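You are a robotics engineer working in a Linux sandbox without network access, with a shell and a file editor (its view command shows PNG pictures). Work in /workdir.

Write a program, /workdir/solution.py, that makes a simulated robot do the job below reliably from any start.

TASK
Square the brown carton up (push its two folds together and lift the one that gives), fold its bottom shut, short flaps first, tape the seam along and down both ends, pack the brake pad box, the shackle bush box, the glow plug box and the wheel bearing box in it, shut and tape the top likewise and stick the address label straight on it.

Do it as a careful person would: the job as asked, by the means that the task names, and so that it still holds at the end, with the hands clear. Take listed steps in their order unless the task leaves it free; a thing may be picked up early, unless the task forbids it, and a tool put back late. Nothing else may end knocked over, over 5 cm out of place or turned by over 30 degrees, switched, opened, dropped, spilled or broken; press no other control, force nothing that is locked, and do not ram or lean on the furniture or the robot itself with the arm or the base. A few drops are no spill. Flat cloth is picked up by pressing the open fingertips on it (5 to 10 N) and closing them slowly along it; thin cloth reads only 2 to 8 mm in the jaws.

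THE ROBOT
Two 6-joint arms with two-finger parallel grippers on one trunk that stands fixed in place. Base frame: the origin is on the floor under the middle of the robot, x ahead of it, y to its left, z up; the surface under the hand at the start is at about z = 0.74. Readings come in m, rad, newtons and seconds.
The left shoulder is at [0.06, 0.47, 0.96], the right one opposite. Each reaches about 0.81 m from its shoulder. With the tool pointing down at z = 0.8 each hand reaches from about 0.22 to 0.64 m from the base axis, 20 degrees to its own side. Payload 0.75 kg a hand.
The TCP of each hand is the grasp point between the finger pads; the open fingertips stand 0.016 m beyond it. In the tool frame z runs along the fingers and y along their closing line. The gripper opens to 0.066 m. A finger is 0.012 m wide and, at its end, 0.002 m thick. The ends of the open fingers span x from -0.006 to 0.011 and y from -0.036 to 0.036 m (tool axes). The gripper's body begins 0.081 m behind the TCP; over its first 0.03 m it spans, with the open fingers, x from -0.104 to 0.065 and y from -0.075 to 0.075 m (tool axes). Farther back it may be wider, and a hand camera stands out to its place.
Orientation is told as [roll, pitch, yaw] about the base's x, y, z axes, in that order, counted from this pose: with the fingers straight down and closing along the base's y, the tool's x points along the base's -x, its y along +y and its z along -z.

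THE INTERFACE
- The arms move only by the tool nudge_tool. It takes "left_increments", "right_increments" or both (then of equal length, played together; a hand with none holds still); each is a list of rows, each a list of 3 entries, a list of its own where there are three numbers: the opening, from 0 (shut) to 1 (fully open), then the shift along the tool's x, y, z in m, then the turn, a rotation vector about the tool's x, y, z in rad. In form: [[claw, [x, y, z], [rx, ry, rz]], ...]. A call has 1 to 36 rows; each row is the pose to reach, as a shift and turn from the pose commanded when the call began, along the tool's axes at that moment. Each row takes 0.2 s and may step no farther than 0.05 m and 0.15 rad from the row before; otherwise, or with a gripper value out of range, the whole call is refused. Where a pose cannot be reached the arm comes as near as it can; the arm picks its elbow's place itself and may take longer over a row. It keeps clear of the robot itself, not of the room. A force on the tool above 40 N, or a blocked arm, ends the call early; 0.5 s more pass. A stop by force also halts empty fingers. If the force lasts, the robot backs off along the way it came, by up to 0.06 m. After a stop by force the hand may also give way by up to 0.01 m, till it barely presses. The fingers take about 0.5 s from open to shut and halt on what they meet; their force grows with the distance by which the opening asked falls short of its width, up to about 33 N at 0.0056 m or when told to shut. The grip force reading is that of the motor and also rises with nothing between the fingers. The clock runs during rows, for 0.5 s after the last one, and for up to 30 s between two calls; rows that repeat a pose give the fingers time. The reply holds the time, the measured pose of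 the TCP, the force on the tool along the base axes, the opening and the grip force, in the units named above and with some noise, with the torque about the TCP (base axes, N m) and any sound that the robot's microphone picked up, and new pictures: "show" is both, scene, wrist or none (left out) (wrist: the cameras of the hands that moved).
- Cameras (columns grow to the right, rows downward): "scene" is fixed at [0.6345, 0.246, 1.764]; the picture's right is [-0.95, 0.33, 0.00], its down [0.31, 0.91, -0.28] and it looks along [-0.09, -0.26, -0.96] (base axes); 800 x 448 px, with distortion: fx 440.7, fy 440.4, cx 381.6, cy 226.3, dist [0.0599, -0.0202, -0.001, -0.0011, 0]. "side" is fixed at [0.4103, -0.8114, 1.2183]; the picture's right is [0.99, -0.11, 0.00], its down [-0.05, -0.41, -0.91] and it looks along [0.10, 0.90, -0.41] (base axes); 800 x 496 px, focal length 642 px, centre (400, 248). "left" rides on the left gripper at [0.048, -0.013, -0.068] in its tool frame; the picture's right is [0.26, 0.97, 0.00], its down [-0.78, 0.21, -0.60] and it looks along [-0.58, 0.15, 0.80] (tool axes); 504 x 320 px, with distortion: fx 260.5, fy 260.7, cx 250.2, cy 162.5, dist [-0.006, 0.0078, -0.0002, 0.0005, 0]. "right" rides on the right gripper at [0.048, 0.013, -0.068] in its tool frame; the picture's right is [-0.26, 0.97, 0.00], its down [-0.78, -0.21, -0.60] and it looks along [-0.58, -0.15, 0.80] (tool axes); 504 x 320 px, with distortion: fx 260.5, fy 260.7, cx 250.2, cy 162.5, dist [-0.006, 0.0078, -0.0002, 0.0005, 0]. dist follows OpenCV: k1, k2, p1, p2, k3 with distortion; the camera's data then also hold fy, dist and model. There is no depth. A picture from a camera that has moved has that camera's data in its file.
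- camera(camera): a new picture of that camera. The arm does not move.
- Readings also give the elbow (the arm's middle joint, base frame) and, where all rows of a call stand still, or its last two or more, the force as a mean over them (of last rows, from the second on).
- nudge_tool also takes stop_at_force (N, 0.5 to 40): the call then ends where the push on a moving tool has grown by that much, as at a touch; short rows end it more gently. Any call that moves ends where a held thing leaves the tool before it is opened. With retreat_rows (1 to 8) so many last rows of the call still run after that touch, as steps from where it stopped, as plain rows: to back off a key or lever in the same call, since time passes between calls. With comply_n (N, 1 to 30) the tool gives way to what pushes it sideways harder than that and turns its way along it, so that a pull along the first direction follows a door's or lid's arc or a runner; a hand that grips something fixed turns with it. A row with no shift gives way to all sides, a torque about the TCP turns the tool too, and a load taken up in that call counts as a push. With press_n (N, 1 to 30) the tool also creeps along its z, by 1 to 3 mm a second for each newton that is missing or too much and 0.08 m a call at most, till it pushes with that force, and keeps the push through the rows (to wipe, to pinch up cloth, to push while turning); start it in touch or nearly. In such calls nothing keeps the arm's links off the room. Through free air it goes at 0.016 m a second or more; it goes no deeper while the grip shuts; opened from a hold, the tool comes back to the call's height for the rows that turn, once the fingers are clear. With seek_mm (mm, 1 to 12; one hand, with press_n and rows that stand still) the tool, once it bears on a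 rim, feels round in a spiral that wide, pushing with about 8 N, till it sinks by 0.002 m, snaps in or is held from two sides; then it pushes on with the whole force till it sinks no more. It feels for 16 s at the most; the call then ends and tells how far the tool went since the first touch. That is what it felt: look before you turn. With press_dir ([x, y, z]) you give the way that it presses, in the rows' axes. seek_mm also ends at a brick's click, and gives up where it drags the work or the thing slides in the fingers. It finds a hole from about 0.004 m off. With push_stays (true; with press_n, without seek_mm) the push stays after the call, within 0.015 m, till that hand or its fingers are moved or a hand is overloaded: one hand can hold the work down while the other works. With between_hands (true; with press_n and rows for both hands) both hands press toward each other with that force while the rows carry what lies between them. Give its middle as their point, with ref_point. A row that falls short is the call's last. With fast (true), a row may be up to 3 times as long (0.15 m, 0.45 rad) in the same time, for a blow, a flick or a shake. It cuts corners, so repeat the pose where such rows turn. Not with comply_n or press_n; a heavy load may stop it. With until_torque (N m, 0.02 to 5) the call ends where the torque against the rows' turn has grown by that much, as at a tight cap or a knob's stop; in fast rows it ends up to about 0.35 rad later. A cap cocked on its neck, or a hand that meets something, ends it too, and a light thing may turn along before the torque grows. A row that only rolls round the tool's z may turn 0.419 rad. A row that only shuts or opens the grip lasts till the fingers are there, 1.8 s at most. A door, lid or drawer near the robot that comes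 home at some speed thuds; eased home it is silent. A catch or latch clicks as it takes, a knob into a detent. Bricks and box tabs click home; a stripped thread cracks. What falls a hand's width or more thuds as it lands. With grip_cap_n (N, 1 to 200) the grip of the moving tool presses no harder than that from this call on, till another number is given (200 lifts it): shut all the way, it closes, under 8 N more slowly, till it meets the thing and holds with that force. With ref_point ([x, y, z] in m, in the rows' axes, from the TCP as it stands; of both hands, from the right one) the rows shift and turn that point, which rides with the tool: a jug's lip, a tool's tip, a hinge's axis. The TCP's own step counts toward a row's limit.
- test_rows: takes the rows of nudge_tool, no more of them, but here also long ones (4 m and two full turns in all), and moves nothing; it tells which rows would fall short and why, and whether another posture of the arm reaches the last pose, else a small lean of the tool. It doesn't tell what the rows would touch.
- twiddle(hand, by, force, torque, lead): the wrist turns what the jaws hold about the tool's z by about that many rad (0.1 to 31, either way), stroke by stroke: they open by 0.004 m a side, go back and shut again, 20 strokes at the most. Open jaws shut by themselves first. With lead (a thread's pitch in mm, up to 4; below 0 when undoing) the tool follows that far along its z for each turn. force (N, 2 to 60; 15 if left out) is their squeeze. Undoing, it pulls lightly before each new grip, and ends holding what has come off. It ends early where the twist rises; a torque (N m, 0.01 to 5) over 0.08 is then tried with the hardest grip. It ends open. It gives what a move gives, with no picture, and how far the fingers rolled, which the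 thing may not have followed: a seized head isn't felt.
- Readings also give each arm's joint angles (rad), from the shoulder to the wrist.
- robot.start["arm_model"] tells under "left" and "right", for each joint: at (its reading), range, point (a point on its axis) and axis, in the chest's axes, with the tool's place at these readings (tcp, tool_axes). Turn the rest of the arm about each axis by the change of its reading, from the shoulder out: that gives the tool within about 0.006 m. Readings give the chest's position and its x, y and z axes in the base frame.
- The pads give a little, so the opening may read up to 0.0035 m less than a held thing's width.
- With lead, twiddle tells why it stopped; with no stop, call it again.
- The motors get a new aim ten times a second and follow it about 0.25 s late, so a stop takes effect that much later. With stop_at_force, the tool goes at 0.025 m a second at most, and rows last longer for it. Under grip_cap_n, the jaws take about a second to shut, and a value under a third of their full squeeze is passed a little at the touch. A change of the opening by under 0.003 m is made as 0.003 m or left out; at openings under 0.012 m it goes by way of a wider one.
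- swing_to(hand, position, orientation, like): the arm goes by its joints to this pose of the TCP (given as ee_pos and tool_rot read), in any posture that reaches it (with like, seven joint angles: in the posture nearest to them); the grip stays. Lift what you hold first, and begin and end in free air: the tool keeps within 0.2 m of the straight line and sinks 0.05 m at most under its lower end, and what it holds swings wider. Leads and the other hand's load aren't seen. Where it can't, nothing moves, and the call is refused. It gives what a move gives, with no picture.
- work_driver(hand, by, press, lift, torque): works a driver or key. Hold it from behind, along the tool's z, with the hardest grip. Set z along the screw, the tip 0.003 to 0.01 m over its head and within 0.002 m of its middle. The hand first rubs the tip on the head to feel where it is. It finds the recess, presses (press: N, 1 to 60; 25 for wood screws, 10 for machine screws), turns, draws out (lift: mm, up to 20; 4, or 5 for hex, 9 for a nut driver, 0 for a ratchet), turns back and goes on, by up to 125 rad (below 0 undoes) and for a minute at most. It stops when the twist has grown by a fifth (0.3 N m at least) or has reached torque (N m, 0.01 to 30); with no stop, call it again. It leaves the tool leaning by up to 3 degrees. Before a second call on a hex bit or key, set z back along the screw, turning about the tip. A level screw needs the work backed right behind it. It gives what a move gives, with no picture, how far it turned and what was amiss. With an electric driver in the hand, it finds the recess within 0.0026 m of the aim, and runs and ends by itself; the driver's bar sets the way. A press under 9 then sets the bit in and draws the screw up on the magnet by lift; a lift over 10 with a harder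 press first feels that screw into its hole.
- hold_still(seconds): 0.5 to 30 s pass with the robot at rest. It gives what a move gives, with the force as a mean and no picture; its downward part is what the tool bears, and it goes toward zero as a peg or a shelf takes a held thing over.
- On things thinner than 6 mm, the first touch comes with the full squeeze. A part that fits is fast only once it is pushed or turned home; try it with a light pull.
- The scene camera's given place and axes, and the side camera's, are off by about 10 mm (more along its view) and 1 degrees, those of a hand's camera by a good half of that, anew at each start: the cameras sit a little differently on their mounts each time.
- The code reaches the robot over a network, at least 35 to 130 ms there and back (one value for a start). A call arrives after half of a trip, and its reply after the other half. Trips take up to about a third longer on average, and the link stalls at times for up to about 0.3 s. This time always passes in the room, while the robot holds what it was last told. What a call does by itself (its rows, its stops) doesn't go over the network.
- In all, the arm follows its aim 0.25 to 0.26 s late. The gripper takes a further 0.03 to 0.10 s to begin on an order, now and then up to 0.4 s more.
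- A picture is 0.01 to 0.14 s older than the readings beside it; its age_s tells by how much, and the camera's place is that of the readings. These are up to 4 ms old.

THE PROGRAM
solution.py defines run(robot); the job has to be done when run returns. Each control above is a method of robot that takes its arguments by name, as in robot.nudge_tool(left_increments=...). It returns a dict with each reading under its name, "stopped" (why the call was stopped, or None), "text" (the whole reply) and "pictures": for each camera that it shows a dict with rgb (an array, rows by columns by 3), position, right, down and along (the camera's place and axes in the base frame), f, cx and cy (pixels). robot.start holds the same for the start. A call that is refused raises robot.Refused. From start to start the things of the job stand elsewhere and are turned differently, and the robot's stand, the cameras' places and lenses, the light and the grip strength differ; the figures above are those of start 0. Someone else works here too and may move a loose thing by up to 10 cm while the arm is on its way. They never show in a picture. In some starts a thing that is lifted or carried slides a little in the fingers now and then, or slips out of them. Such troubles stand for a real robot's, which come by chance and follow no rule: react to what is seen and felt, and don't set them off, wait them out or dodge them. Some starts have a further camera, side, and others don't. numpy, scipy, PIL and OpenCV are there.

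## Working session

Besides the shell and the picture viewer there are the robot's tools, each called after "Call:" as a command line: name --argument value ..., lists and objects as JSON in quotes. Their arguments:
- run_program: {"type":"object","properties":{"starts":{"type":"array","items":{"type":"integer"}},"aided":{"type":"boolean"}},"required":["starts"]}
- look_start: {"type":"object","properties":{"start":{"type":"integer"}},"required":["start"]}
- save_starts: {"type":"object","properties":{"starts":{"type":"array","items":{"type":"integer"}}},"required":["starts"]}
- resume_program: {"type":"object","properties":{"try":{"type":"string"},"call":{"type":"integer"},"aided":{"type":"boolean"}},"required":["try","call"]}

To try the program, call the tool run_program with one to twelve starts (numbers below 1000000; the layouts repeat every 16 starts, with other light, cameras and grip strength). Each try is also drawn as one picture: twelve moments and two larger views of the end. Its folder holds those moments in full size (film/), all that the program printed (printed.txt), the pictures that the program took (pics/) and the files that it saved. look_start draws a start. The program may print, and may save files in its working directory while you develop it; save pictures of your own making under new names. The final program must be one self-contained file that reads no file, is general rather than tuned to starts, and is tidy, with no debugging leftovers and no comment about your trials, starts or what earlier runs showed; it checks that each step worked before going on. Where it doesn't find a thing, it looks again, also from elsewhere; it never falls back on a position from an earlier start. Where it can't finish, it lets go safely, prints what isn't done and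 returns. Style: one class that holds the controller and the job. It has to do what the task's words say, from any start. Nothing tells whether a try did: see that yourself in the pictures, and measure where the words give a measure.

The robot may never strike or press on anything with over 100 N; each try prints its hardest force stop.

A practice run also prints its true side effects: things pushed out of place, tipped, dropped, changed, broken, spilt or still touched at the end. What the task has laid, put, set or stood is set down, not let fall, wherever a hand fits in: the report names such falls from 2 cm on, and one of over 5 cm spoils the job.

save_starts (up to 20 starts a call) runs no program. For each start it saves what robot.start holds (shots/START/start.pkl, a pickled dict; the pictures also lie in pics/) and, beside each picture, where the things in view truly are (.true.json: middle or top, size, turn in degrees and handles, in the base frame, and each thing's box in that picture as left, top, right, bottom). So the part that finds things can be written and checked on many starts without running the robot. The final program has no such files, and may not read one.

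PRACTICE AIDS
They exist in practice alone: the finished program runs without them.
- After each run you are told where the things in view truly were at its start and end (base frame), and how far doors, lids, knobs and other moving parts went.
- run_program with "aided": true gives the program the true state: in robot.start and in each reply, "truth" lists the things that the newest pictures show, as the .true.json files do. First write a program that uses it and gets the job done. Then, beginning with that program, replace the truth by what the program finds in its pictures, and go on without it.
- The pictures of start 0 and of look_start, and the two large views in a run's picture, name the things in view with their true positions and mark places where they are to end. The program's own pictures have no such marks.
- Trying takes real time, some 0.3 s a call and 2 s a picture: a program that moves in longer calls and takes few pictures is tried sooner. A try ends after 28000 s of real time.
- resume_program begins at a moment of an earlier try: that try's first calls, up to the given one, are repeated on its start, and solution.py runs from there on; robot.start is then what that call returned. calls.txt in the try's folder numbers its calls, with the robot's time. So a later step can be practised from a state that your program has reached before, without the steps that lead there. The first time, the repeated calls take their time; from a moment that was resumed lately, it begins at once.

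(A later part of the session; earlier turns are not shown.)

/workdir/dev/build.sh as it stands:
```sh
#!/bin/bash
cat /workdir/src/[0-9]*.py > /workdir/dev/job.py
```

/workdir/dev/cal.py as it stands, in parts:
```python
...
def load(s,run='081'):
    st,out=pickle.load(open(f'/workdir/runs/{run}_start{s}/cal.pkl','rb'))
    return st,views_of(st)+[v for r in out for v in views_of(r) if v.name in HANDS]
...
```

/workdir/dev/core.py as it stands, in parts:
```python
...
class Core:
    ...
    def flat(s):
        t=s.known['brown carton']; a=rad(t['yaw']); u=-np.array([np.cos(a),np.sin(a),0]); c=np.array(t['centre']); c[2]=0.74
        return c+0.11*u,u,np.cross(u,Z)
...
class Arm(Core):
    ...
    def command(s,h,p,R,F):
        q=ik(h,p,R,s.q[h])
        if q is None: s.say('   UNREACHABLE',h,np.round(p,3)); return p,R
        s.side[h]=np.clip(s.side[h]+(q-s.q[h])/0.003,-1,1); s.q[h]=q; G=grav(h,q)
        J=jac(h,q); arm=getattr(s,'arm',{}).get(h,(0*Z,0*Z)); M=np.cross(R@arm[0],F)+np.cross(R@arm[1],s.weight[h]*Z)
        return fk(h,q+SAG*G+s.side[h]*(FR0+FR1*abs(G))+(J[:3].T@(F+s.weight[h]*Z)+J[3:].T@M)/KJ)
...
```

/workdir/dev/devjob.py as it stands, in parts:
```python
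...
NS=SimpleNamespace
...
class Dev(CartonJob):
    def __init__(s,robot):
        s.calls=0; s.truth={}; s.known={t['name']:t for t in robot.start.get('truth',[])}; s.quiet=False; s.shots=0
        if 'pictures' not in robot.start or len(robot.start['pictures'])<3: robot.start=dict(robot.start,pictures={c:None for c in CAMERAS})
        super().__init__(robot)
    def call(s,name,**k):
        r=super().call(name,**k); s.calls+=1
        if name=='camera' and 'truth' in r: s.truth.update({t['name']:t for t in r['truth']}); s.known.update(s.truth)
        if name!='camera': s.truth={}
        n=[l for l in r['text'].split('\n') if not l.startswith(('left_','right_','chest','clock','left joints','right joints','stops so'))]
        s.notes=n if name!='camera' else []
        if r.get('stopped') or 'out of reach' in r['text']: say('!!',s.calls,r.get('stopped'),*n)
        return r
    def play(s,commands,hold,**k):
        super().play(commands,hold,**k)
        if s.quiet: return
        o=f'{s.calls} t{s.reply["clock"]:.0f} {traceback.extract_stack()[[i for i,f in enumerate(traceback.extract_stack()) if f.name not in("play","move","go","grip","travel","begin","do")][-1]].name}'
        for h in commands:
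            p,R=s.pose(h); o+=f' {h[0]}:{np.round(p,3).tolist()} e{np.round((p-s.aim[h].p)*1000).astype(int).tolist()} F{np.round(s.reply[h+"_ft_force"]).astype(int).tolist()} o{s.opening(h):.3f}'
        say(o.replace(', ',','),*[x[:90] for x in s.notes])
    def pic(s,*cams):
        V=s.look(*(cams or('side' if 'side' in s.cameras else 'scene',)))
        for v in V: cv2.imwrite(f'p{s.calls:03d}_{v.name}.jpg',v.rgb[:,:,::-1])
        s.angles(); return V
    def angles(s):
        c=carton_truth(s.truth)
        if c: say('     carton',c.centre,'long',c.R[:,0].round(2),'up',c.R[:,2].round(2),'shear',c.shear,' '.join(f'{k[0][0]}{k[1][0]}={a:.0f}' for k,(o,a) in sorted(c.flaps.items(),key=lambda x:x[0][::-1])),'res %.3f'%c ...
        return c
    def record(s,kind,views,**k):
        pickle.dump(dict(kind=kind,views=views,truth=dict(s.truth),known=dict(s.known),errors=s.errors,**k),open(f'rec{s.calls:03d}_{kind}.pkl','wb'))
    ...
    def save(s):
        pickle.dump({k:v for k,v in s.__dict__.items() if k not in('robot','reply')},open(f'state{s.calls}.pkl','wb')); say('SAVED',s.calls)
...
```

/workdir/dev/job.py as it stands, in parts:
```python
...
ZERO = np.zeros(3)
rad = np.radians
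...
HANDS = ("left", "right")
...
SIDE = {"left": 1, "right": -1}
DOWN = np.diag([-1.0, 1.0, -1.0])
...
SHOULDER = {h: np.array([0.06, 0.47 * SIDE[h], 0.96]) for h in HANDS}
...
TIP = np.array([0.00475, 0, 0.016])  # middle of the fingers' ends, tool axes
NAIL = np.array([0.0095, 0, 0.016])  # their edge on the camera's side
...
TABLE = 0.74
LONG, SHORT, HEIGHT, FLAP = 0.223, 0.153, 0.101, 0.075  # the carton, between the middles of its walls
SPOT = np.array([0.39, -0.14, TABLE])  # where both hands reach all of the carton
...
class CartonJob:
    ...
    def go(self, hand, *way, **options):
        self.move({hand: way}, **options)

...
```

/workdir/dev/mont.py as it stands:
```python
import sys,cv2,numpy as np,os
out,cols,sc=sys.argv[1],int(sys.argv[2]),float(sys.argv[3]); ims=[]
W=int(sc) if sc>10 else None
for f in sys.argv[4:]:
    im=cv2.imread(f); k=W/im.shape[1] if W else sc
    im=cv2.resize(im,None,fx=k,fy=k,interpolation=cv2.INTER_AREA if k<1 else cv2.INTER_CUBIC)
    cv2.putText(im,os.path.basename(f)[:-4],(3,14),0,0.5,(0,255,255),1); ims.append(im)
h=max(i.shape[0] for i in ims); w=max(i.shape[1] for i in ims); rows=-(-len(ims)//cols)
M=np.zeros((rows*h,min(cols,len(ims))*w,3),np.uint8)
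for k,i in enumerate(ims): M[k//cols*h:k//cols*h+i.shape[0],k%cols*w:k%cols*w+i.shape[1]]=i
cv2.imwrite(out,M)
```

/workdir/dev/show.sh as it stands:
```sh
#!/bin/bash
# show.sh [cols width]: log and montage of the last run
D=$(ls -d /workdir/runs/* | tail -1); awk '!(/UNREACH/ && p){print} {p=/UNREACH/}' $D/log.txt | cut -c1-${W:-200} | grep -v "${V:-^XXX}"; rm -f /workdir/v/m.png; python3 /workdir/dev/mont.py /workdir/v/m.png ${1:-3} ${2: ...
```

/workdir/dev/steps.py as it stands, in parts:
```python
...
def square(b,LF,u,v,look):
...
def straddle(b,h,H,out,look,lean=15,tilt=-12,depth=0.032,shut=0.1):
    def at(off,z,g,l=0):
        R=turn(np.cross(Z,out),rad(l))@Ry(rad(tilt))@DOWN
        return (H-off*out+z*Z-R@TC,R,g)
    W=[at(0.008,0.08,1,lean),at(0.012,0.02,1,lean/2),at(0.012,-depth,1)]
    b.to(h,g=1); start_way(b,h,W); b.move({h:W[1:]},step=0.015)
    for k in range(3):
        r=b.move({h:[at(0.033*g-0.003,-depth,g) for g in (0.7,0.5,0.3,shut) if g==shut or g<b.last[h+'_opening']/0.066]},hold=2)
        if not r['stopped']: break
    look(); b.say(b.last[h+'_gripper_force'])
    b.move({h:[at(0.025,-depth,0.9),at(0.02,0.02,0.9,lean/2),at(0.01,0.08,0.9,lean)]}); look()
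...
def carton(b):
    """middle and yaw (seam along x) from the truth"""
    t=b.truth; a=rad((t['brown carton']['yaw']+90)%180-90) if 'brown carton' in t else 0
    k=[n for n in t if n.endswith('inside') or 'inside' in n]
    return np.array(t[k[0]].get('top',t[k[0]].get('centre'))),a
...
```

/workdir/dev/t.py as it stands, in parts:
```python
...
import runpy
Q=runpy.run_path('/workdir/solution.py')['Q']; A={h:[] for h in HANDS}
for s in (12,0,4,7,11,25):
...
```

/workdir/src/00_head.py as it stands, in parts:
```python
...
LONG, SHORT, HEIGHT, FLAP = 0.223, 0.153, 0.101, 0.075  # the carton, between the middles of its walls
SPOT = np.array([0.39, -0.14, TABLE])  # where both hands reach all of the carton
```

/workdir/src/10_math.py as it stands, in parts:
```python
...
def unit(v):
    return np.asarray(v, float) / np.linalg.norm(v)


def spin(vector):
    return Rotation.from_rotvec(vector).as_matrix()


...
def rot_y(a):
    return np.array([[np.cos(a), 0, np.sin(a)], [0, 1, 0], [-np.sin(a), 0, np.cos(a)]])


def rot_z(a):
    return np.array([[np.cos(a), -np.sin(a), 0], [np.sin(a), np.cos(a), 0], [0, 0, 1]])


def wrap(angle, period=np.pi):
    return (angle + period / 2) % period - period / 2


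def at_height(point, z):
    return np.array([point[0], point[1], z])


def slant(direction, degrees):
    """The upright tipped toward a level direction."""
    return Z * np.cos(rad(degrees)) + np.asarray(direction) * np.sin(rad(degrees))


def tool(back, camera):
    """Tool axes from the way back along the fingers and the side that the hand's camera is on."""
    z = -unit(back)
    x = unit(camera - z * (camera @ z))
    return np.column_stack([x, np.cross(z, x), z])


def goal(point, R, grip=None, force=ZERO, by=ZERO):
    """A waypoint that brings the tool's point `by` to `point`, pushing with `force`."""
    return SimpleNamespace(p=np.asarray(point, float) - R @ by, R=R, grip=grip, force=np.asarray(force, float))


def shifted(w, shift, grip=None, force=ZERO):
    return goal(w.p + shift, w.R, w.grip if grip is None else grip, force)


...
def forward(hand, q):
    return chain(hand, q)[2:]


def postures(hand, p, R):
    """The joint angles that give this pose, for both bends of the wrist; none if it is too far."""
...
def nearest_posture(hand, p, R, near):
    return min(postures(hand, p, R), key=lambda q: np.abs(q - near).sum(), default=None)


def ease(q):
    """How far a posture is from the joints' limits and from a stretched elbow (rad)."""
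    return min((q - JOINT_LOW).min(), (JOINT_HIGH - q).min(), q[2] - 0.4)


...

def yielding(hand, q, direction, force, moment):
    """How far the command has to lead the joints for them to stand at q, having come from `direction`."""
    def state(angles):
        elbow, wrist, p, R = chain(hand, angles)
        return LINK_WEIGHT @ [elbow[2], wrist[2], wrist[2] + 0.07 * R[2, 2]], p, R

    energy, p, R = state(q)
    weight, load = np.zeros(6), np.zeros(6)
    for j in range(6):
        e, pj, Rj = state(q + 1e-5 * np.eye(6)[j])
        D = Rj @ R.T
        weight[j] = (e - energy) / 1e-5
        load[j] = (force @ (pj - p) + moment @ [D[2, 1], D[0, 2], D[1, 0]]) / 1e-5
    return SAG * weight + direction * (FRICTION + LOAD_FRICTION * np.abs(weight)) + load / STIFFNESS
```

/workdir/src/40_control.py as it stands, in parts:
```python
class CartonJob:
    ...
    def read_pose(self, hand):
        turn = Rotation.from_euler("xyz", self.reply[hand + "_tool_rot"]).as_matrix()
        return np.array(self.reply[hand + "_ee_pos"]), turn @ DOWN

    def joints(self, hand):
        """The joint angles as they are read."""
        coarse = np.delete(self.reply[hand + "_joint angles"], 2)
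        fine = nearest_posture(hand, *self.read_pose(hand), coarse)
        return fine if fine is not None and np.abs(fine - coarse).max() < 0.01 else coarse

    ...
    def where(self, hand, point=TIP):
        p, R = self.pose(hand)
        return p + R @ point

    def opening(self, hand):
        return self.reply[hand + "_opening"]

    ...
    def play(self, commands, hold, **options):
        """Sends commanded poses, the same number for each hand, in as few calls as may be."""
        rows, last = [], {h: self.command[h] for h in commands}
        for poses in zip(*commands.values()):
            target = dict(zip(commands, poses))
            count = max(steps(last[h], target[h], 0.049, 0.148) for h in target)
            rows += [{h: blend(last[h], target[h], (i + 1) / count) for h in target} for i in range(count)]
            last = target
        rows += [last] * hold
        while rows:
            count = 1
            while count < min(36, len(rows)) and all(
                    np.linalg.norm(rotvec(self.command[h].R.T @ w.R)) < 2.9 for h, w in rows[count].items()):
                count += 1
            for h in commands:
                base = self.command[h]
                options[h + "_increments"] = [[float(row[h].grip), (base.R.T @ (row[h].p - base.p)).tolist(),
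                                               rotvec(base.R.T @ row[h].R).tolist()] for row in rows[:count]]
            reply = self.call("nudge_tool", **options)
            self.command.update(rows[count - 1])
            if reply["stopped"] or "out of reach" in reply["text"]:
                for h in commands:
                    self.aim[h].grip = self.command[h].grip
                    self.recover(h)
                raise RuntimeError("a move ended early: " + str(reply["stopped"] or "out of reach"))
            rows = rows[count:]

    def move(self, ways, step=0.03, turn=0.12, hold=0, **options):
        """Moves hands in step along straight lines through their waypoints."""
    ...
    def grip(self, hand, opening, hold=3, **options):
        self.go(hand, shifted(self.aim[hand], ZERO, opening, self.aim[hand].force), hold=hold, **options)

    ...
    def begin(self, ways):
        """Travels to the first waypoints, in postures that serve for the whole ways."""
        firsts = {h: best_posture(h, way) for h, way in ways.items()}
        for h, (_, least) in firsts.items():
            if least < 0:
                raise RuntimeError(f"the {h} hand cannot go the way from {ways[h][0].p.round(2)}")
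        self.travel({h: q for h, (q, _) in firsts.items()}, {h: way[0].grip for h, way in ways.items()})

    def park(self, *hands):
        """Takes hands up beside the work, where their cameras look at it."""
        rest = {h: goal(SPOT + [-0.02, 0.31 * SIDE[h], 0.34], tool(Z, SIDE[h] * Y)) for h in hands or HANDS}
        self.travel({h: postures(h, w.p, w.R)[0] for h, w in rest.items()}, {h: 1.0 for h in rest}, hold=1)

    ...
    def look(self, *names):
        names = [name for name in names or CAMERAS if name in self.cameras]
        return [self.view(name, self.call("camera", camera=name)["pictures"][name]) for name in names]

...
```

View /workdir/v/m.png

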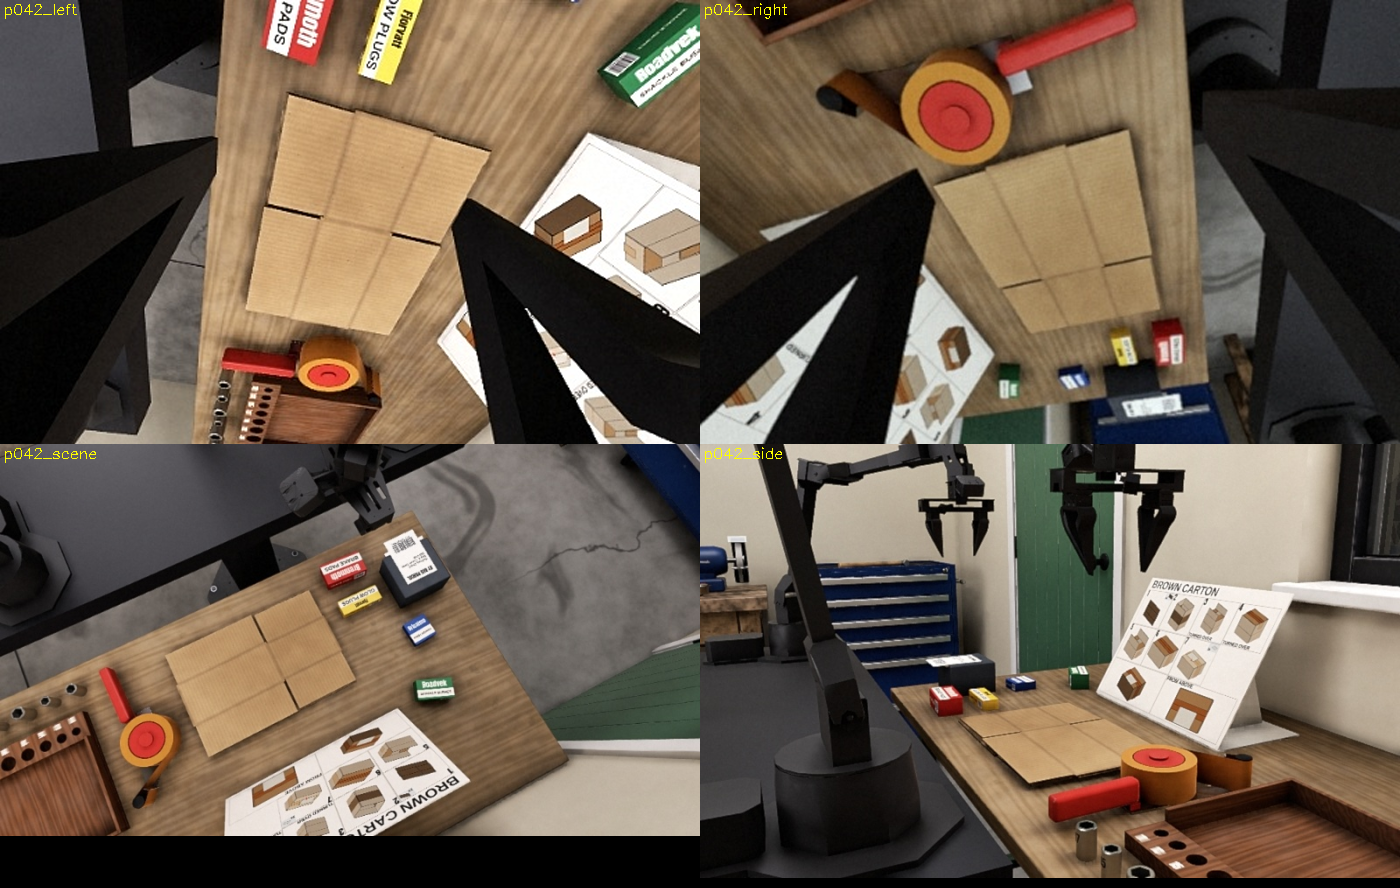

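```bash
cd /workdir; cat > src/60_square.py <<'E'
    # ---- Squaring up

    def open_flat(self, flat):
        """Pushes the two folds together, lifts the right one and bends the carton past square."""
        u = rot_z(flat.yaw) @ Y
        ends = {"left": flat.centre + 0.185 * u, "right": flat.centre - 0.185 * u}

        def nail(hand, point, lean, force=ZERO, u=u):
            return goal(point, tool(slant(SIDE[hand] * u, lean), -SIDE[hand] * u), 0, force, NAIL)

        leans = {"left": 10, "right": -4}
        beside = {h: ends[h] + 0.012 * SIDE[h] * u for h in HANDS}
        ways = {h: [nail(h, beside[h] + 0.12 * Z, leans[h]), nail(h, beside[h] + 0.02 * Z, leans[h])] for h in HANDS}
        self.begin(ways)
        self.move(ways)
        self.move({h: [nail(h, beside[h], leans[h], -5 * Z)] for h in HANDS}, step=0.012, hold=1)
        self.move({h: [nail(h, at_height(ends[h], self.where(h, NAIL)[2]), leans[h], -6 * SIDE[h] * u - down * Z)]
                   for h, down in (("left", 6), ("right", 2))}, step=0.01, hold=1)
        left, right = self.where("left", NAIL), self.where("right", NAIL)
        pivot = right + 0.15 * u
        span = (left - pivot) @ u
        target = self.tube_place() - 0.11 * Y

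        def both(shear, push, left_lean, right_lean, rock=0, moved=0, clear=0):
            along = rot_z(flat.yaw * (1 - moved)) @ Y
            foot = pivot + moved * (at_height(target, pivot[2]) - pivot)
            a = at_height(foot, left[2]) + span * slant(along, 90 - rock)
            b = foot + 0.15 * slant(-along, 90 - shear + rock) - 0.006 * Z - clear * along
            press = np.interp(shear, [50, 70], [6, 0]) * (push > 0)
            return (nail("left", a, left_lean, push * unit(b - a) - press * Z, along),
                    nail("right", b, right_lean, push * unit(a - b), along))

        def do(*stages, step=0.012):
            self.move(dict(zip(HANDS, zip(*[both(*stage) for stage in stages]))), step=step, hold=1)
            self.peek()

        do((12, 10, 10, -4), (12, 21, 10, -4))
        do((12, 21, 10, -2), (12, 21, 10, 0))
        do((12, 21, 10, 2), (12, 21, 10, 4), (12, 15, 10, -2))
        do((22, 8, 10, -3), (30, 5, 10, -3), (40, 3, 12, -3), (50, 2, 15, -3), (58, 2, 20, -3))
        do((70, 2, 22, -2, 6, 0.1), (85, 2, 26, 0, 18, 0.3), (100, 2, 32, 2, 30, 0.6),
           (115, 2, 38, 5, 40, 0.85), (133, 2, 44, 10, 48, 1))
        self.call("hold_still", seconds=8)
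        do((120, 1, 38, 6, 38, 1), (110, 1, 30, 2, 22, 1), (105, 1, 26, 0, 8, 1), (102, 0, 24, 0, 0, 1))
        do((102, 0, 24, 0, 0, 1, 0.055), step=0.008)
        self.move({"left": [shifted(self.aim["left"], 0.015 * Y), shifted(self.aim["left"], 0.04 * Y + 0.20 * Z)],
                   "right": [self.aim["right"], shifted(self.aim["right"], 0.10 * Z - 0.02 * Y)]})

    def tube_place(self):
        return np.array([0.46, -0.13, TABLE])

    def stand_up(self, tube):
        """Takes the lying carton by its upper bottom flap and stands it on its top flaps."""
        def held(tip, grip=0, lift=0.012, depth=0.008):
            share = min(tip / 85, 1)
            A = rot_z(tube.yaw * (1 - share)) @ rot_y(rad(tip))
            middle = at_height(tube.centre + share * (SPOT - tube.centre),
                               TABLE + lift + (HEIGHT / 2 + FLAP) * np.sin(rad(tip)) + SHORT / 2 * np.cos(rad(tip)))
            R = tool(slant(-X, 75), Y)
            return goal(middle + A @ (np.array([-0.10, 0, 0.0755]) - depth * R[:, 2]), A @ R, grip)

        front = held(0, 1, 0, 0.063)
        reach = [shifted(front, 0.06 * Z), shifted(front, -0.012 * Z), held(0, 1, 0)]
        carry = [held(tip) for tip in (15, 30, 45, 60, 75)] + [held(90, lift=0.008), held(90, lift=-0.002)]
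        self.begin({"right": reach + carry})
        self.go("right", *reach, step=0.02)
        self.grip("right", 0)
        self.peek()
        self.go("right", *carry, step=0.02, turn=0.08, hold=1)
        self.let_go("right", 0.5, 0.05 * Z)

    def let_go(self, hand, opening, away):
        self.grip(hand, opening, hold=2)
        self.go(hand, shifted(self.aim[hand], away))

    def peek(self):
        pass

E
cat > src/62_flaps.py <<'E'
    # ---- Flaps

    def fold_pair(self, carton, half, height, start, end, push):
        """Folds the flaps on the left and on the right inward together, each with a shut hand."""
        axes = rot_z(wrap(carton.yaw, np.pi / 2))

        def both(angle, gap=0.0, force=push, radius=0.055):
            poses = []
            for h in HANDS:
                out = SIDE[h] * axes[:, 1]
                R, normal = tool(slant(out, 47), -out), slant(out, 90 - angle)
                point = at_height(carton.centre, height) + half * out + radius * slant(-out, angle)
                poses.append(goal(point + normal * (0.002 + gap + TIP[0] * abs(normal @ R[:, 0])), R, 0,
                                  -force * normal, TIP))
            return poses

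        before = [both(0, 0.06, 0, 0.11), both(0, 0.02, 0)]
        fold = [both(angle) for angle in np.linspace(start, end, 6)]
        self.begin(dict(zip(HANDS, zip(*before, *fold))))
        self.move(dict(zip(HANDS, zip(*before))))
        self.move(dict(zip(HANDS, zip(*fold))), step=0.012, hold=1)
        self.peek()
        self.move(dict(zip(HANDS, zip(both(75, 0, 2), both(55, 0, 1), both(45, 0.04, 0)))), step=0.02)

    def crease(self, hand, hinge, out, lean):
        """Squeezes a half folded flap against the inside of its wall, so that it stays down."""
        def astride(inward, height, grip, lean=0):
            back = unit(slant(out, lean) - 0.2 * X * abs(out[1]))
            camera = np.cross(out, Z) * -np.sign(np.cross(out, Z)[0])
            return goal(hinge - inward * out + height * Z, tool(back, camera), grip, by=TIP)

        down = [astride(0.008, 0.10, 1, lean), astride(0.012, 0.02, 1, lean / 2), astride(0.012, -0.032, 1)]
        self.begin({hand: down})
        self.go(hand, *down, step=0.015)
        self.go(hand, *[astride(0.033 * grip - 0.003, -0.032, grip) for grip in (0.7, 0.5, 0.3, 0.15)], hold=2)
        self.peek()
        self.go(hand, astride(0.025, -0.032, 0.9), astride(0.02, 0.02, 0.9, lean / 2), astride(0.01, 0.10, 0.9, lean))

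    def turn_standing(self, carton, yaw, place):
        """Takes the upturned carton by a long flap, and turns and moves it."""
        near = wrap(carton.yaw + np.pi / 4) - np.pi / 4

        def held(share, lift=0.008, grip=0):
            along = rot_z(near + share * (yaw + np.pi * (near > np.pi / 4) - near)) @ X
            middle = carton.centre + share * (place - carton.centre)
            return goal(at_height(middle, 0.974 + lift) + SHORT / 2 * np.cross(Z, along), tool(Z, along), grip)

        reach = [held(0, 0.06, 0.7), held(0, 0, 0.7)]
        carry = [held(share) for share in np.linspace(0, 1, 5)] + [held(1, -0.002)]
        self.begin({"right": reach + carry})
        self.go("right", *reach)
        self.grip("right", 0)
        self.go("right", *carry, step=0.02, turn=0.08, hold=1)
        self.let_go("right", 0.5, 0.05 * Z)

E
cat >> dev/devjob.py <<'E'
    def peek(s): s.pic()
    def see(s,kind):
        V=s.look(); c=s.angles(); s.record(kind,V)
        for v in V:
            if v.name in s.showcams: cv2.imwrite(f'p{s.calls:03d}_{v.name}.jpg',v.rgb[:,:,::-1])
        if kind=='flat':
            t=s.known['brown carton']; a=rad(t['yaw']+90); return NS(centre=at_height(t['centre'],TABLE)-0.075*rot_z(a)@Y,yaw=a)
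        e=c.R[:,0]; a=np.arctan2(e[1],e[0])
        if kind=='tube':
            u=rot_z(wrap(a-np.pi/2))@Y; return NS(centre=at_height(c.centre-0.0765*np.cos(rad(c.shear))*u,TABLE),yaw=wrap(a-np.pi/2),shear=c.shear)
        return NS(centre=at_height(c.centre,TABLE),yaw=wrap(a),shear=c.shear)
    showcams=('scene',)
E
cat > solution.py <<'E'
import sys; sys.path.insert(0,'/workdir/dev')
from devjob import *
def run(robot):
    j=Dev(robot); j.restore('082',42); j.known.update({t['name']:t for t in pickle.load(open('/workdir/runs/081_start12/cal.pkl','rb'))[0]['truth']})
    j.open_flat(j.see('flat')); j.park(); j.save()
    j.stand_up(j.see('tube')); j.park(); j.save()
    c=j.see('inverted'); j.fold_pair(c,LONG/2,0.912,0,100,4); j.save()
    for h in HANDS:
        out=SIDE[h]*rot_z(wrap(c.yaw,np.pi/2))@Y; j.crease(h,at_height(c.centre,0.912)+LONG/2*out,out,20 if h=='left' else 10); j.park(h)
    j.save(); c=j.see('inverted'); j.turn_standing(c,0,SPOT); j.park(); j.see('inverted'); j.save()
E
cat > dev/dry.py <<'E'
import sys,os,runpy,pickle,glob; sys.path.insert(0,'/workdir/dev')
import devjob
from devjob import *
class Fake:
    class Refused(Exception): pass
    def __init__(s):
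        s.start=pickle.load(open('/workdir/runs/081_start12/cal.pkl','rb'))[0]; s.t=0
        s.q={h:np.delete(s.start[h+'_joint angles'],2) for h in HANDS}; s.p={h:forward(h,s.q[h]) for h in HANDS}; s.g={h:1 for h in HANDS}
    def reply(s):
        r={'clock':s.t,'stopped':None,'text':'','pictures':s.start['pictures']}
        for h in HANDS: r.update({h+'_ee_pos':s.p[h][0],h+'_tool_rot':Rotation.from_matrix(s.p[h][1]@DOWN).as_euler('xyz'),h+'_ft_force':[0,0,0],h+'_opening':0.066*s.g[h],h+'_gripper_force':0,h+'_joint angles':np.insert(s.q[h],2,0)})
        return r
    def put(s,h,p,R,tag):
        q=nearest_posture(h,p,R,s.q[h]); s.p[h]=(p,R)
        if q is None: print('  REACH',tag,h,np.round(p,3)); return
        if ease(q)<0.03 or (tag!='swing' and np.abs(q-s.q[h]).max()>0.6): print('  LIMIT/JUMP',tag,h,np.round(p,3),np.round(q,2))
        s.q[h]=q
    def nudge_tool(s,**k):
        for h in HANDS:
            p0,R0=s.p[h]
            for g,d,r in k.get(h+'_increments',[]): s.g[h]=g; s.put(h,p0+R0@d,R0@spin(r),'row')
        s.t+=0.5+0.2*max(len(k.get(h+'_increments',[])) for h in HANDS); return s.reply()
    def swing_to(s,hand,position,orientation,like=None):
        s.q[hand]=np.delete(like,2); s.put(hand,np.array(position),Rotation.from_euler('xyz',orientation).as_matrix()@DOWN,'swing'); s.t+=1.5; return s.reply()
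    def hold_still(s,seconds): s.t+=seconds; return s.reply()
    def camera(s,camera): return s.reply()
f=Fake(); L=Dev.restore
def restore(s,run,n):
    L(s,run,n); f.p={h:(w.p,w.R) for h,w in s.command.items()}; f.q=dict(s.posture); s.reply=f.reply()
Dev.restore=restore; Dev.pic=lambda s,*c:[]; Dev.save=lambda s:None; Dev.record=lambda s,*a,**k:None; Dev.calibrate=lambda s:s.park()
n=[0]
def see(s,kind):
    if kind=='inverted': n[0]+=1
    if kind=='flat': return NS(centre=np.array([0.455,-0.1,TABLE]),yaw=0.)
    if kind=='tube': return NS(centre=np.array([0.46,-0.13,TABLE]),yaw=0.,shear=88)
    return NS(centre=SPOT.copy(),yaw=np.pi/2 if kind=='inverted' and n[0]<3 and 'stand_up' in open('/workdir/solution.py').read() else 0.,shear=88)
Dev.see=see; Dev.dry=True
devjob.say=lambda *a: print(*a) if len(sys.argv)>1 else None
os.makedirs('/tmp/dry',exist_ok=True); os.chdir('/tmp/dry')
runpy.run_path('/workdir/solution.py')['run'](f); print('dry ok',round(f.t))
E
bash dev/build.sh; python3 dev/dry.py
```

```text
Traceback (most recent call last):
  File "/workdir/dev/dry.py", line 40, in <module>
    runpy.run_path('/workdir/solution.py')['run'](f); print('dry ok',round(f.t))
    ~~~~~~~~~~~~~~~~~~~~~~~~~~~~~~~~~~~~~~~~~~~~~^^^
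  File "/workdir/solution.py", line 6, in run
    j.stand_up(j.see('tube')); j.park(); j.save()
    ~~~~~~~~~~^^^^^^^^^^^^^^^
  File "/workdir/dev/job.py", line 548, in stand_up
    self.begin({"right": reach + carry})
    ~~~~~~~~~~^^^^^^^^^^^^^^^^^^^^^^^^^^
  File "/workdir/dev/job.py", line 434, in begin
    raise RuntimeError(f"the {h} hand cannot go the way from {ways[h][0].p.round(2)}")
RuntimeError: the right hand cannot go the way from [ 0.3  -0.13  0.97]
```

```bash
cd /workdir; python3 - <<'E'
def sub(f,a,b):
    s=open(f).read(); assert s.count(a)==1,(a,s.count(a)); open(f,'w').write(s.replace(a,b))
sub('src/60_square.py','tool(slant(-X, 75), Y)','tool(slant(-X, 75), -Y)')
sub('src/62_flaps.py','''            back = unit(slant(out, lean) - 0.2 * X * abs(out[1]))
            camera = np.cross(out, Z) * -np.sign(np.cross(out, Z)[0])
            return goal(hinge - inward * out + height * Z, tool(back, camera), grip, by=TIP)''','''            return goal(hinge - inward * out + height * Z, tool(slant(out, lean) + 0.2 * camera, camera), grip, by=TIP)''')
sub('src/62_flaps.py','hinge, out, lean):','hinge, out, camera, lean):')
sub('src/62_flaps.py','''        near = wrap(carton.yaw + np.pi / 4) - np.pi / 4

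        def held(share, lift=0.008, grip=0):
            along = rot_z(near + share * (yaw + np.pi * (near > np.pi / 4) - near)) @ X
            middle = carton.centre + share * (place - carton.centre)
            return goal(at_height(middle, 0.974 + lift) + SHORT / 2 * np.cross(Z, along), tool(Z, along), grip)''','''        first, last = (wrap(angle + np.pi / 4) - np.pi / 4 for angle in (carton.yaw, yaw))

        def held(share, lift=0.008, grip=0):
            along = rot_z(first + share * (last - first)) @ X
            middle = carton.centre + share * (place - carton.centre)
            return goal(at_height(middle, 0.974 + lift) + SHORT / 2 * np.cross(along, Z), tool(Z, -along), grip)''')
sub('solution.py',"LONG/2*out,out,20","LONG/2*out,out,SIDE[h]*np.cross(Z,out),20")
E
cat > dev/sub.py <<'E'
def sub(f,a,b):
    f=f if '/' in f or f=='solution.py' else __import__('glob').glob(f'/workdir/src/{f}*')[0]
    s=open(f).read(); assert s.count(a)==1,(a,s.count(a)); open(f,'w').write(s.replace(a,b))
def between(f,a,b,new):
    f=f if '/' in f else __import__('glob').glob(f'/workdir/src/{f}*')[0]
    s=open(f).read(); i=s.index(a); j=s.index(b,i+1) if b else len(s); open(f,'w').write(s[:i]+new+s[j:])
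E
bash dev/build.sh; python3 dev/dry.py
```

```text
Traceback (most recent call last):
  File "/workdir/dev/dry.py", line 40, in <module>
    runpy.run_path('/workdir/solution.py')['run'](f); print('dry ok',round(f.t))
    ~~~~~~~~~~~~~~~~~~~~~~~~~~~~~~~~~~~~~~~~~~~~~^^^
  File "/workdir/solution.py", line 6, in run
    j.stand_up(j.see('tube')); j.park(); j.save()
    ~~~~~~~~~~^^^^^^^^^^^^^^^
  File "/workdir/dev/job.py", line 548, in stand_up
    self.begin({"right": reach + carry})
    ~~~~~~~~~~^^^^^^^^^^^^^^^^^^^^^^^^^^
  File "/workdir/dev/job.py", line 434, in begin
    raise RuntimeError(f"the {h} hand cannot go the way from {ways[h][0].p.round(2)}")
RuntimeError: the right hand cannot go the way from [ 0.3  -0.13  0.97]
```

Call:
resume_program --try "082_start12" --call 42 --aided true

```text
start 12: the program crashed; ended at 124 s after 31 calls; force stops 0; side effects: none; picture: runs/083_start12/film.png
truly, at the start (base frame, m): brown carton middle [0.455, -0.025, 0.742], turned -90.0 degrees; brake pad box middle [0.33, 0.177, 0.759], turned -94.0 degrees; brown carton inside top [0.41, -0.025, 0.818], turned -90.0 degrees; shackle bush box middle [0.678, 0.224, 0.76], turned 68.0 degrees; glow plug box middle [0.415, 0.177, 0.752], turned -91.0 degrees; wheel bearing box middle [0.542, 0.268, 0.751], turned 94.0 degrees; address label middle [0.39, 0.317, 0.815], turned -90.0 degrees; brown carton front bottom flap middle [0.366, -0.025, 0.742], turned to 0.0 degrees (shut 90.0, open 0.0); brown carton left bottom flap middle [0.37, 0.01, 0.748], turned to 0.0 degrees (shut 90.0, open 0.0); brown carton back bottom flap middle [0.366, -0.175, 0.751], turned to 0.0 degrees (shut 90.0, open 0.0); brown carton left wall middle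 [0.455, 0.01, 0.748], turned to 2.0 degrees (shut 90.0, open 0.0); brown carton back wall middle [0.455, -0.175, 0.751], turned to 178.0 degrees (shut 90.0, open 0.0); brown carton right bottom flap middle [0.37, -0.21, 0.744], turned to -0.0 degrees (shut 90.0, open 0.0); brown carton right wall middle [0.455, -0.21, 0.744], turned to 2.0 degrees (shut 90.0, open 0.0); brown carton left top flap middle [0.54, 0.01, 0.748], turned to 0.0 degrees (shut 90.0, open 0.0); brown carton front top flap middle [0.544, -0.025, 0.742], turned to 0.0 degrees (shut 90.0, open 0.0)
truly, at the end (base frame, m): brown carton middle [0.47, -0.153, 0.742], turned -93.0 degrees; brake pad box middle [0.33, 0.177, 0.759], turned -94.0 degrees; shackle bush box middle [0.678, 0.224, 0.76], turned 68.0 degrees; glow plug box middle [0.415, 0.177, 0.752], turned -91.0 degrees; wheel bearing box middle [0.542, 0.268, 0.751], turned 94.0 degrees; address label middle [0.39, 0.317, 0.815], turned -90.0 degrees; brown carton right bottom flap middle [0.379, -0.268, 0.818], turned to -0.0 degrees (shut 90.0, open 0.0); seventeen millimetre socket middle [0.317, -0.479, 0.76], turned -90.0 degrees; brown carton right wall middle [0.464, -0.272, 0.818], turned to 84.3 degrees (shut 90.0, open 0.0); fifteen millimetre socket middle [0.317, -0.535, 0.76], turned -90.0 degrees; label feeder middle [0.416, 0.317, 0.777], turned -90.0 degrees; brown carton left bottom flap middle [0.39, -0.045, 0.819], turned to 0.0 degrees (shut 90.0, open 0.0); red tape gun middle [0.459, -0.382, 0.769], turned 2.0 degrees; brown carton back bottom flap middle [0.381, -0.164, 0.895], turned to 0.0 degrees (shut 90.0, open 0.0); nineteen millimetre socket middle [0.317, -0.591, 0.761], turned -90.0 degrees; brown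 carton back wall middle [0.469, -0.168, 0.895], turned to 95.7 degrees (shut 90.0, open 0.0)
truly, parts that move: brown carton front bottom flap turns from 90 (shut) to 0 (open) degrees: 0 at the start, 0 to 0 on the way, 0 at the end; brown carton left bottom flap turns from 90 (shut) to 0 (open) degrees: 0 at the start, 0 to 0 on the way, 0 at the end; brown carton back bottom flap turns from 90 (shut) to 0 (open) degrees: 0 at the start, 0 to 0 on the way, 0 at the end; brown carton left wall turns from 90 (shut) to 0 (open) degrees: 2 at the start, 2 to 130.4 on the way, 84.3 at the end; brown carton back wall turns from 90 (shut) to 0 (open) degrees: 178 at the start, 49.6 to 178 on the way, 95.7 at the end; brown carton right bottom flap turns from 90 (shut) to 0 (open) degrees: -0 at the start, -0 to -0 on the way, -0 at the end; brown carton right wall turns from 90 (shut) to 0 (open) degrees: 2 at the start, 2 to 130.4 on the way, 84.3 at the end; brown carton left top flap turns from 90 (shut) to 0 (open) degrees: 0 at the start, 0 to 0 on the way, 0 at the end
Traceback (most recent call last):
  File "solution.py", line 6, in run
    j.stand_up(j.see('tube')); j.park(); j.save()
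    ~~~~~~~~~~^^^^^^^^^^^^^^^
  File "/workdir/dev/job.py", line 548, in stand_up
    self.begin({"right": reach + carry})
    ~~~~~~~~~~^^^^^^^^^^^^^^^^^^^^^^^^^^
  File "/workdir/dev/job.py", line 434, in begin
    raise RuntimeError(f"the {h} hand cannot go the way from {ways[h][0].p.round(2)}")
RuntimeError: the right hand cannot go the way from [ 0.31 -0.16  0.97]
```

```bash
cd /workdir; bash dev/show.sh 4 450
```

```text
     carton [ 0.455 -0.101  0.738] long [-0.   -1.   -0.09] up [ 1. -0. -0.] shear 2.0 fb=0 lb=0 res 0.001
48 t78 open_flat l:[0.455,0.109,0.872] e[0,-1,-2] F[0,-1,1] o0.000 r:[0.457,-0.305,0.877] e[2,1,1] F[-3,-2,0] o0.000
49 t80 open_flat l:[0.455,0.111,0.774] e[0,2,0] F[1,-1,2] o0.000 r:[0.453,-0.305,0.777] e[-2,1,0] F[0,-1,2] o0.000
50 t81 open_flat l:[0.454,0.112,0.757] e[-1,2,3] F[-9,8,19] o0.000 r:[0.45,-0.305,0.757] e[-5,0,0] F[0,0,14] o0.000
51 t83 open_flat l:[0.457,0.104,0.757] e[2,6,0] F[-7,15,12] o0.000 r:[0.452,-0.297,0.757] e[-3,-4,0] F[-7,-10,11] o0.000
52 t85 open_flat l:[0.449,0.102,0.757] e[-2,-2,0] F[7,14,0] o0.000 r:[0.446,-0.289,0.781] e[-5,5,-1] F[4,-18,-1] o0.000
     carton [ 0.452 -0.095  0.758] long [-0.01 -1.    0.05] up [ 1.   -0.01  0.01] shear 2.0 fb=0 lb=0 rb=-0 lt=0 rt=-0 res 0.003
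54 t86 open_flat l:[0.449,0.102,0.757] e[-2,-2,0] F[8,16,-1] o0.000 r:[0.449,-0.287,0.782] e[-3,8,1] F[6,-17,0] o0.000
     carton [ 0.453 -0.094  0.759] long [-0.   -1.   -0.01] up [ 1. -0.  0.] shear 12.0 fb=0 lb=0 rb=-0 lt=0 rt=-0 res 0.003
56 t88 open_flat l:[0.448,0.102,0.757] e[-3,-2,0] F[4,11,-1] o0.000 r:[0.451,-0.287,0.783] e[0,7,1] F[-4,-16,3] o0.000
     carton [ 0.454 -0.094  0.76 ] long [ 0.01 -1.   -0.01] up [1.   0.01 0.  ] shear 12.3 fb=0 lb=0 rb=-0 lt=0 rt=-0 res 0.003
58 t91 open_flat l:[0.453,0.111,0.757] e[2,5,2] F[1,3,5] o0.000 r:[0.453,-0.234,0.878] e[1,-6,0] F[-5,-7,1] o0.000
     carton [ 0.458 -0.062  0.807] long [-0.   -1.    0.03] up [ 1.   -0.   -0.02] shear 47.8 bb=0 fb=0 lb=0 rb=-0 lt=0 rt=-0 res 0.002
60 t97 open_flat l:[0.464,-0.065,0.921] e[4,3,2] F[-4,8,1] o0.000 r:[0.458,-0.265,0.897] e[-2,1,-1] F[6,2,-1] o0.000
     carton [ 0.468 -0.168  0.903] long [-0.01 -0.62 -0.79] up [ 1.   -0.01  0.  ] shear 129.9 bb=0 fb=0 lb=0 rb=-0 lt=0 rt=-0 res 0.002
63 t110 open_flat l:[0.471,0.019,0.756] e[11,13,3] F[-10,17,11] o0.000 r:[0.465,-0.229,0.898] e[5,-11,1] F[-5,-8,1] o0.000
     carton [ 0.471 -0.13   0.82 ] long [-0.05 -1.   -0.05] up [ 1.   -0.05  0.  ] shear 111.4 bb=0 lb=0 rb=-0 bt=0 lt=0 rt=-0 res 0.001
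65 t113 open_flat l:[0.472,0.016,0.757] e[12,10,3] F[-6,9,6] o0.000 r:[0.462,-0.277,0.896] e[2,-4,-1] F[6,4,-1] o0.000
     carton [ 0.47  -0.153  0.819] long [-0.05 -1.   -0.  ] up [ 1.   -0.05 -0.  ] shear 89.9 bb=0 lb=0 rb=-0 bt=0 lt=0 rt=-0 res 0.001
67 t115 open_flat l:[0.459,0.046,0.953] e[-1,0,-1] F[0,-1,-3] o0.000 r:[0.461,-0.294,0.997] e[1,-1,0] F[-1,0,-4] o0.000
69 t124 park l:[0.37,0.172,1.078] e[0,2,-2] F[6,-6,3] o0.066 r:[0.37,-0.45,1.079] e[0,0,-1] F[4,2,2] o0.066
SAVED 69
     carton [ 0.469 -0.161  0.819] long [-0.05 -1.   -0.  ] up [ 1.   -0.05 -0.  ] shear 84.3 bb=0 lb=0 rb=-0 res 0.000
```

View /workdir/v/m.png

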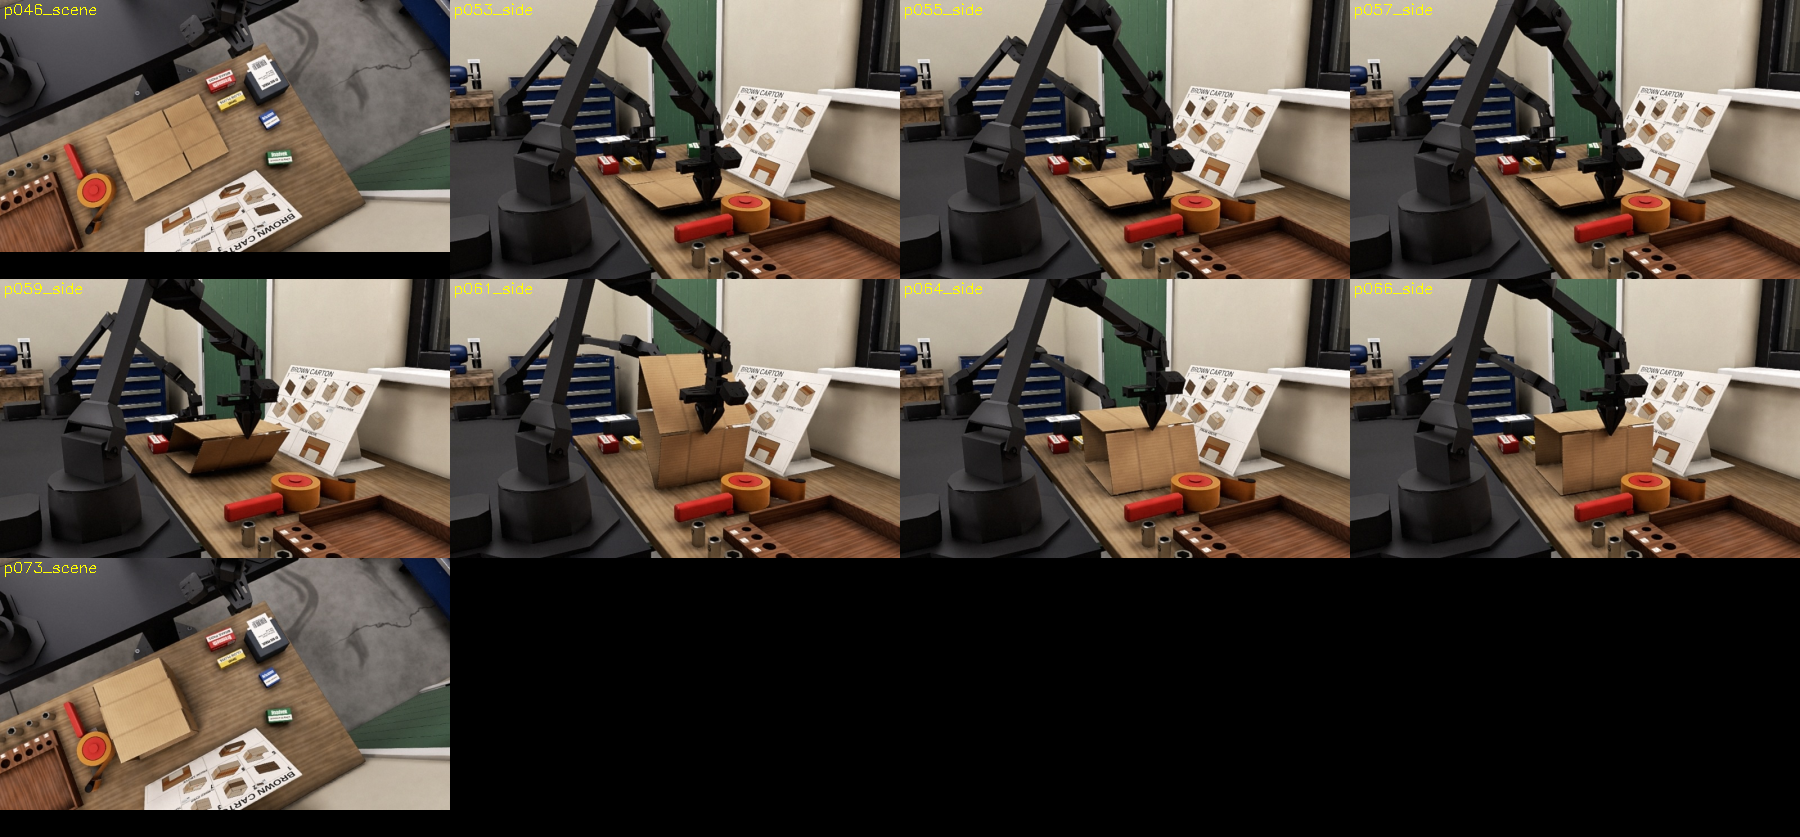

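```bash
cd /workdir; python3 - <<'E'
import sys; sys.path.insert(0,'dev')
from sub import *
sub('60','tool(slant(-X, 75), -Y)','tool(slant(-X, 82), -Y)')
sub('60','(133, 2, 44, 10, 48, 1)','(138, 2, 44, 12, 50, 1)')
sub('solution.py',"j.restore('082',42); j.known.update({t['name']:t for t in pickle.load(open('/workdir/runs/081_start12/cal.pkl','rb'))[0]['truth']})\n    j.open_flat(j.see('flat')); j.park(); j.save()","j.restore('083',69)")
E
bash dev/build.sh; python3 dev/dry.py
```

```text
  LIMIT/JUMP row right [ 0.466 -0.141  1.027] [ 0.67  0.85  0.33  0.04  2.06 -0.91]Traceback (most recent call last):
  File "/workdir/dev/dry.py", line 40, in <module>
    runpy.run_path('/workdir/solution.py')['run'](f); print('dry ok',round(f.t))
    ~~~~~~~~~~~~~~~~~~~~~~~~~~~~~~~~~~~~~~~~~~~~~^^^
  File "/workdir/solution.py", line 8, in run
    out=SIDE[h]*rot_z(wrap(c.yaw,np.pi/2))@Y; j.crease(h,at_height(c.centre,0.912)+LONG/2*out,out,SIDE[h]*np.cross(Z,out),20 if h=='left' else 10); j.park(h)
                                              ~~~~~~~~^^^^^^^^^^^^^^^^^^^^^^^^^^^^^^^^^^^^^^^^^^^^^^^^^^^^^^^^^^^^^^^^^^^^^^^^^^^^^^^^^^^^^^^^^^^^
  File "/workdir/dev/job.py", line 592, in crease
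    self.begin({hand: down})
    ~~~~~~~~~~^^^^^^^^^^^^^^
  File "/workdir/dev/job.py", line 434, in begin
    raise RuntimeError(f"the {h} hand cannot go the way from {ways[h][0].p.round(2)}")
RuntimeError: the left hand cannot go the way from [ 0.39 -0.03  1.03]
```

```bash
cd /workdir; python3 - <<'E'
import sys; sys.path.insert(0,'dev')
from sub import *
sub('10','def yielding(','''def within_reach(hand, w, by=TIP):
    """The waypoint, leaning about the tool's point `by` toward the shoulder as far as the reach demands."""
    point = w.p + w.R @ by
    axis = unit(np.cross(-w.R[:, 2], SHOULDER[hand] - point))
    for angle in rad(np.arange(0, 46, 2)):
        leaning = goal(point, spin(angle * axis) @ w.R, w.grip, w.force, by)
        if max(map(ease, postures(hand, leaning.p, leaning.R)), default=0) > 0.1:
            return leaning
    return w


def yielding(''')
sub('62','''            return goal(hinge - inward * out + height * Z, tool(slant(out, lean) + 0.2 * camera, camera), grip, by=TIP)''','''            R = tool(slant(out, lean) + 0.3 * camera, camera)
            return within_reach(hand, goal(hinge - inward * out + height * Z - 0.018 * camera, R, grip, by=TIP))''')
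sub('60','self.go(hand, shifted(self.aim[hand], away))','self.go(hand, within_reach(hand, shifted(self.aim[hand], away)))')
sub('00','0.39, -0.14, TABLE','0.385, -0.135, TABLE')
sub('62','reach = [held(0, 0.06, 0.7),','reach = [within_reach("right", held(0, 0.06, 0.7)),')
E
bash dev/build.sh; python3 dev/dry.py
```

```text
dry ok 87
```

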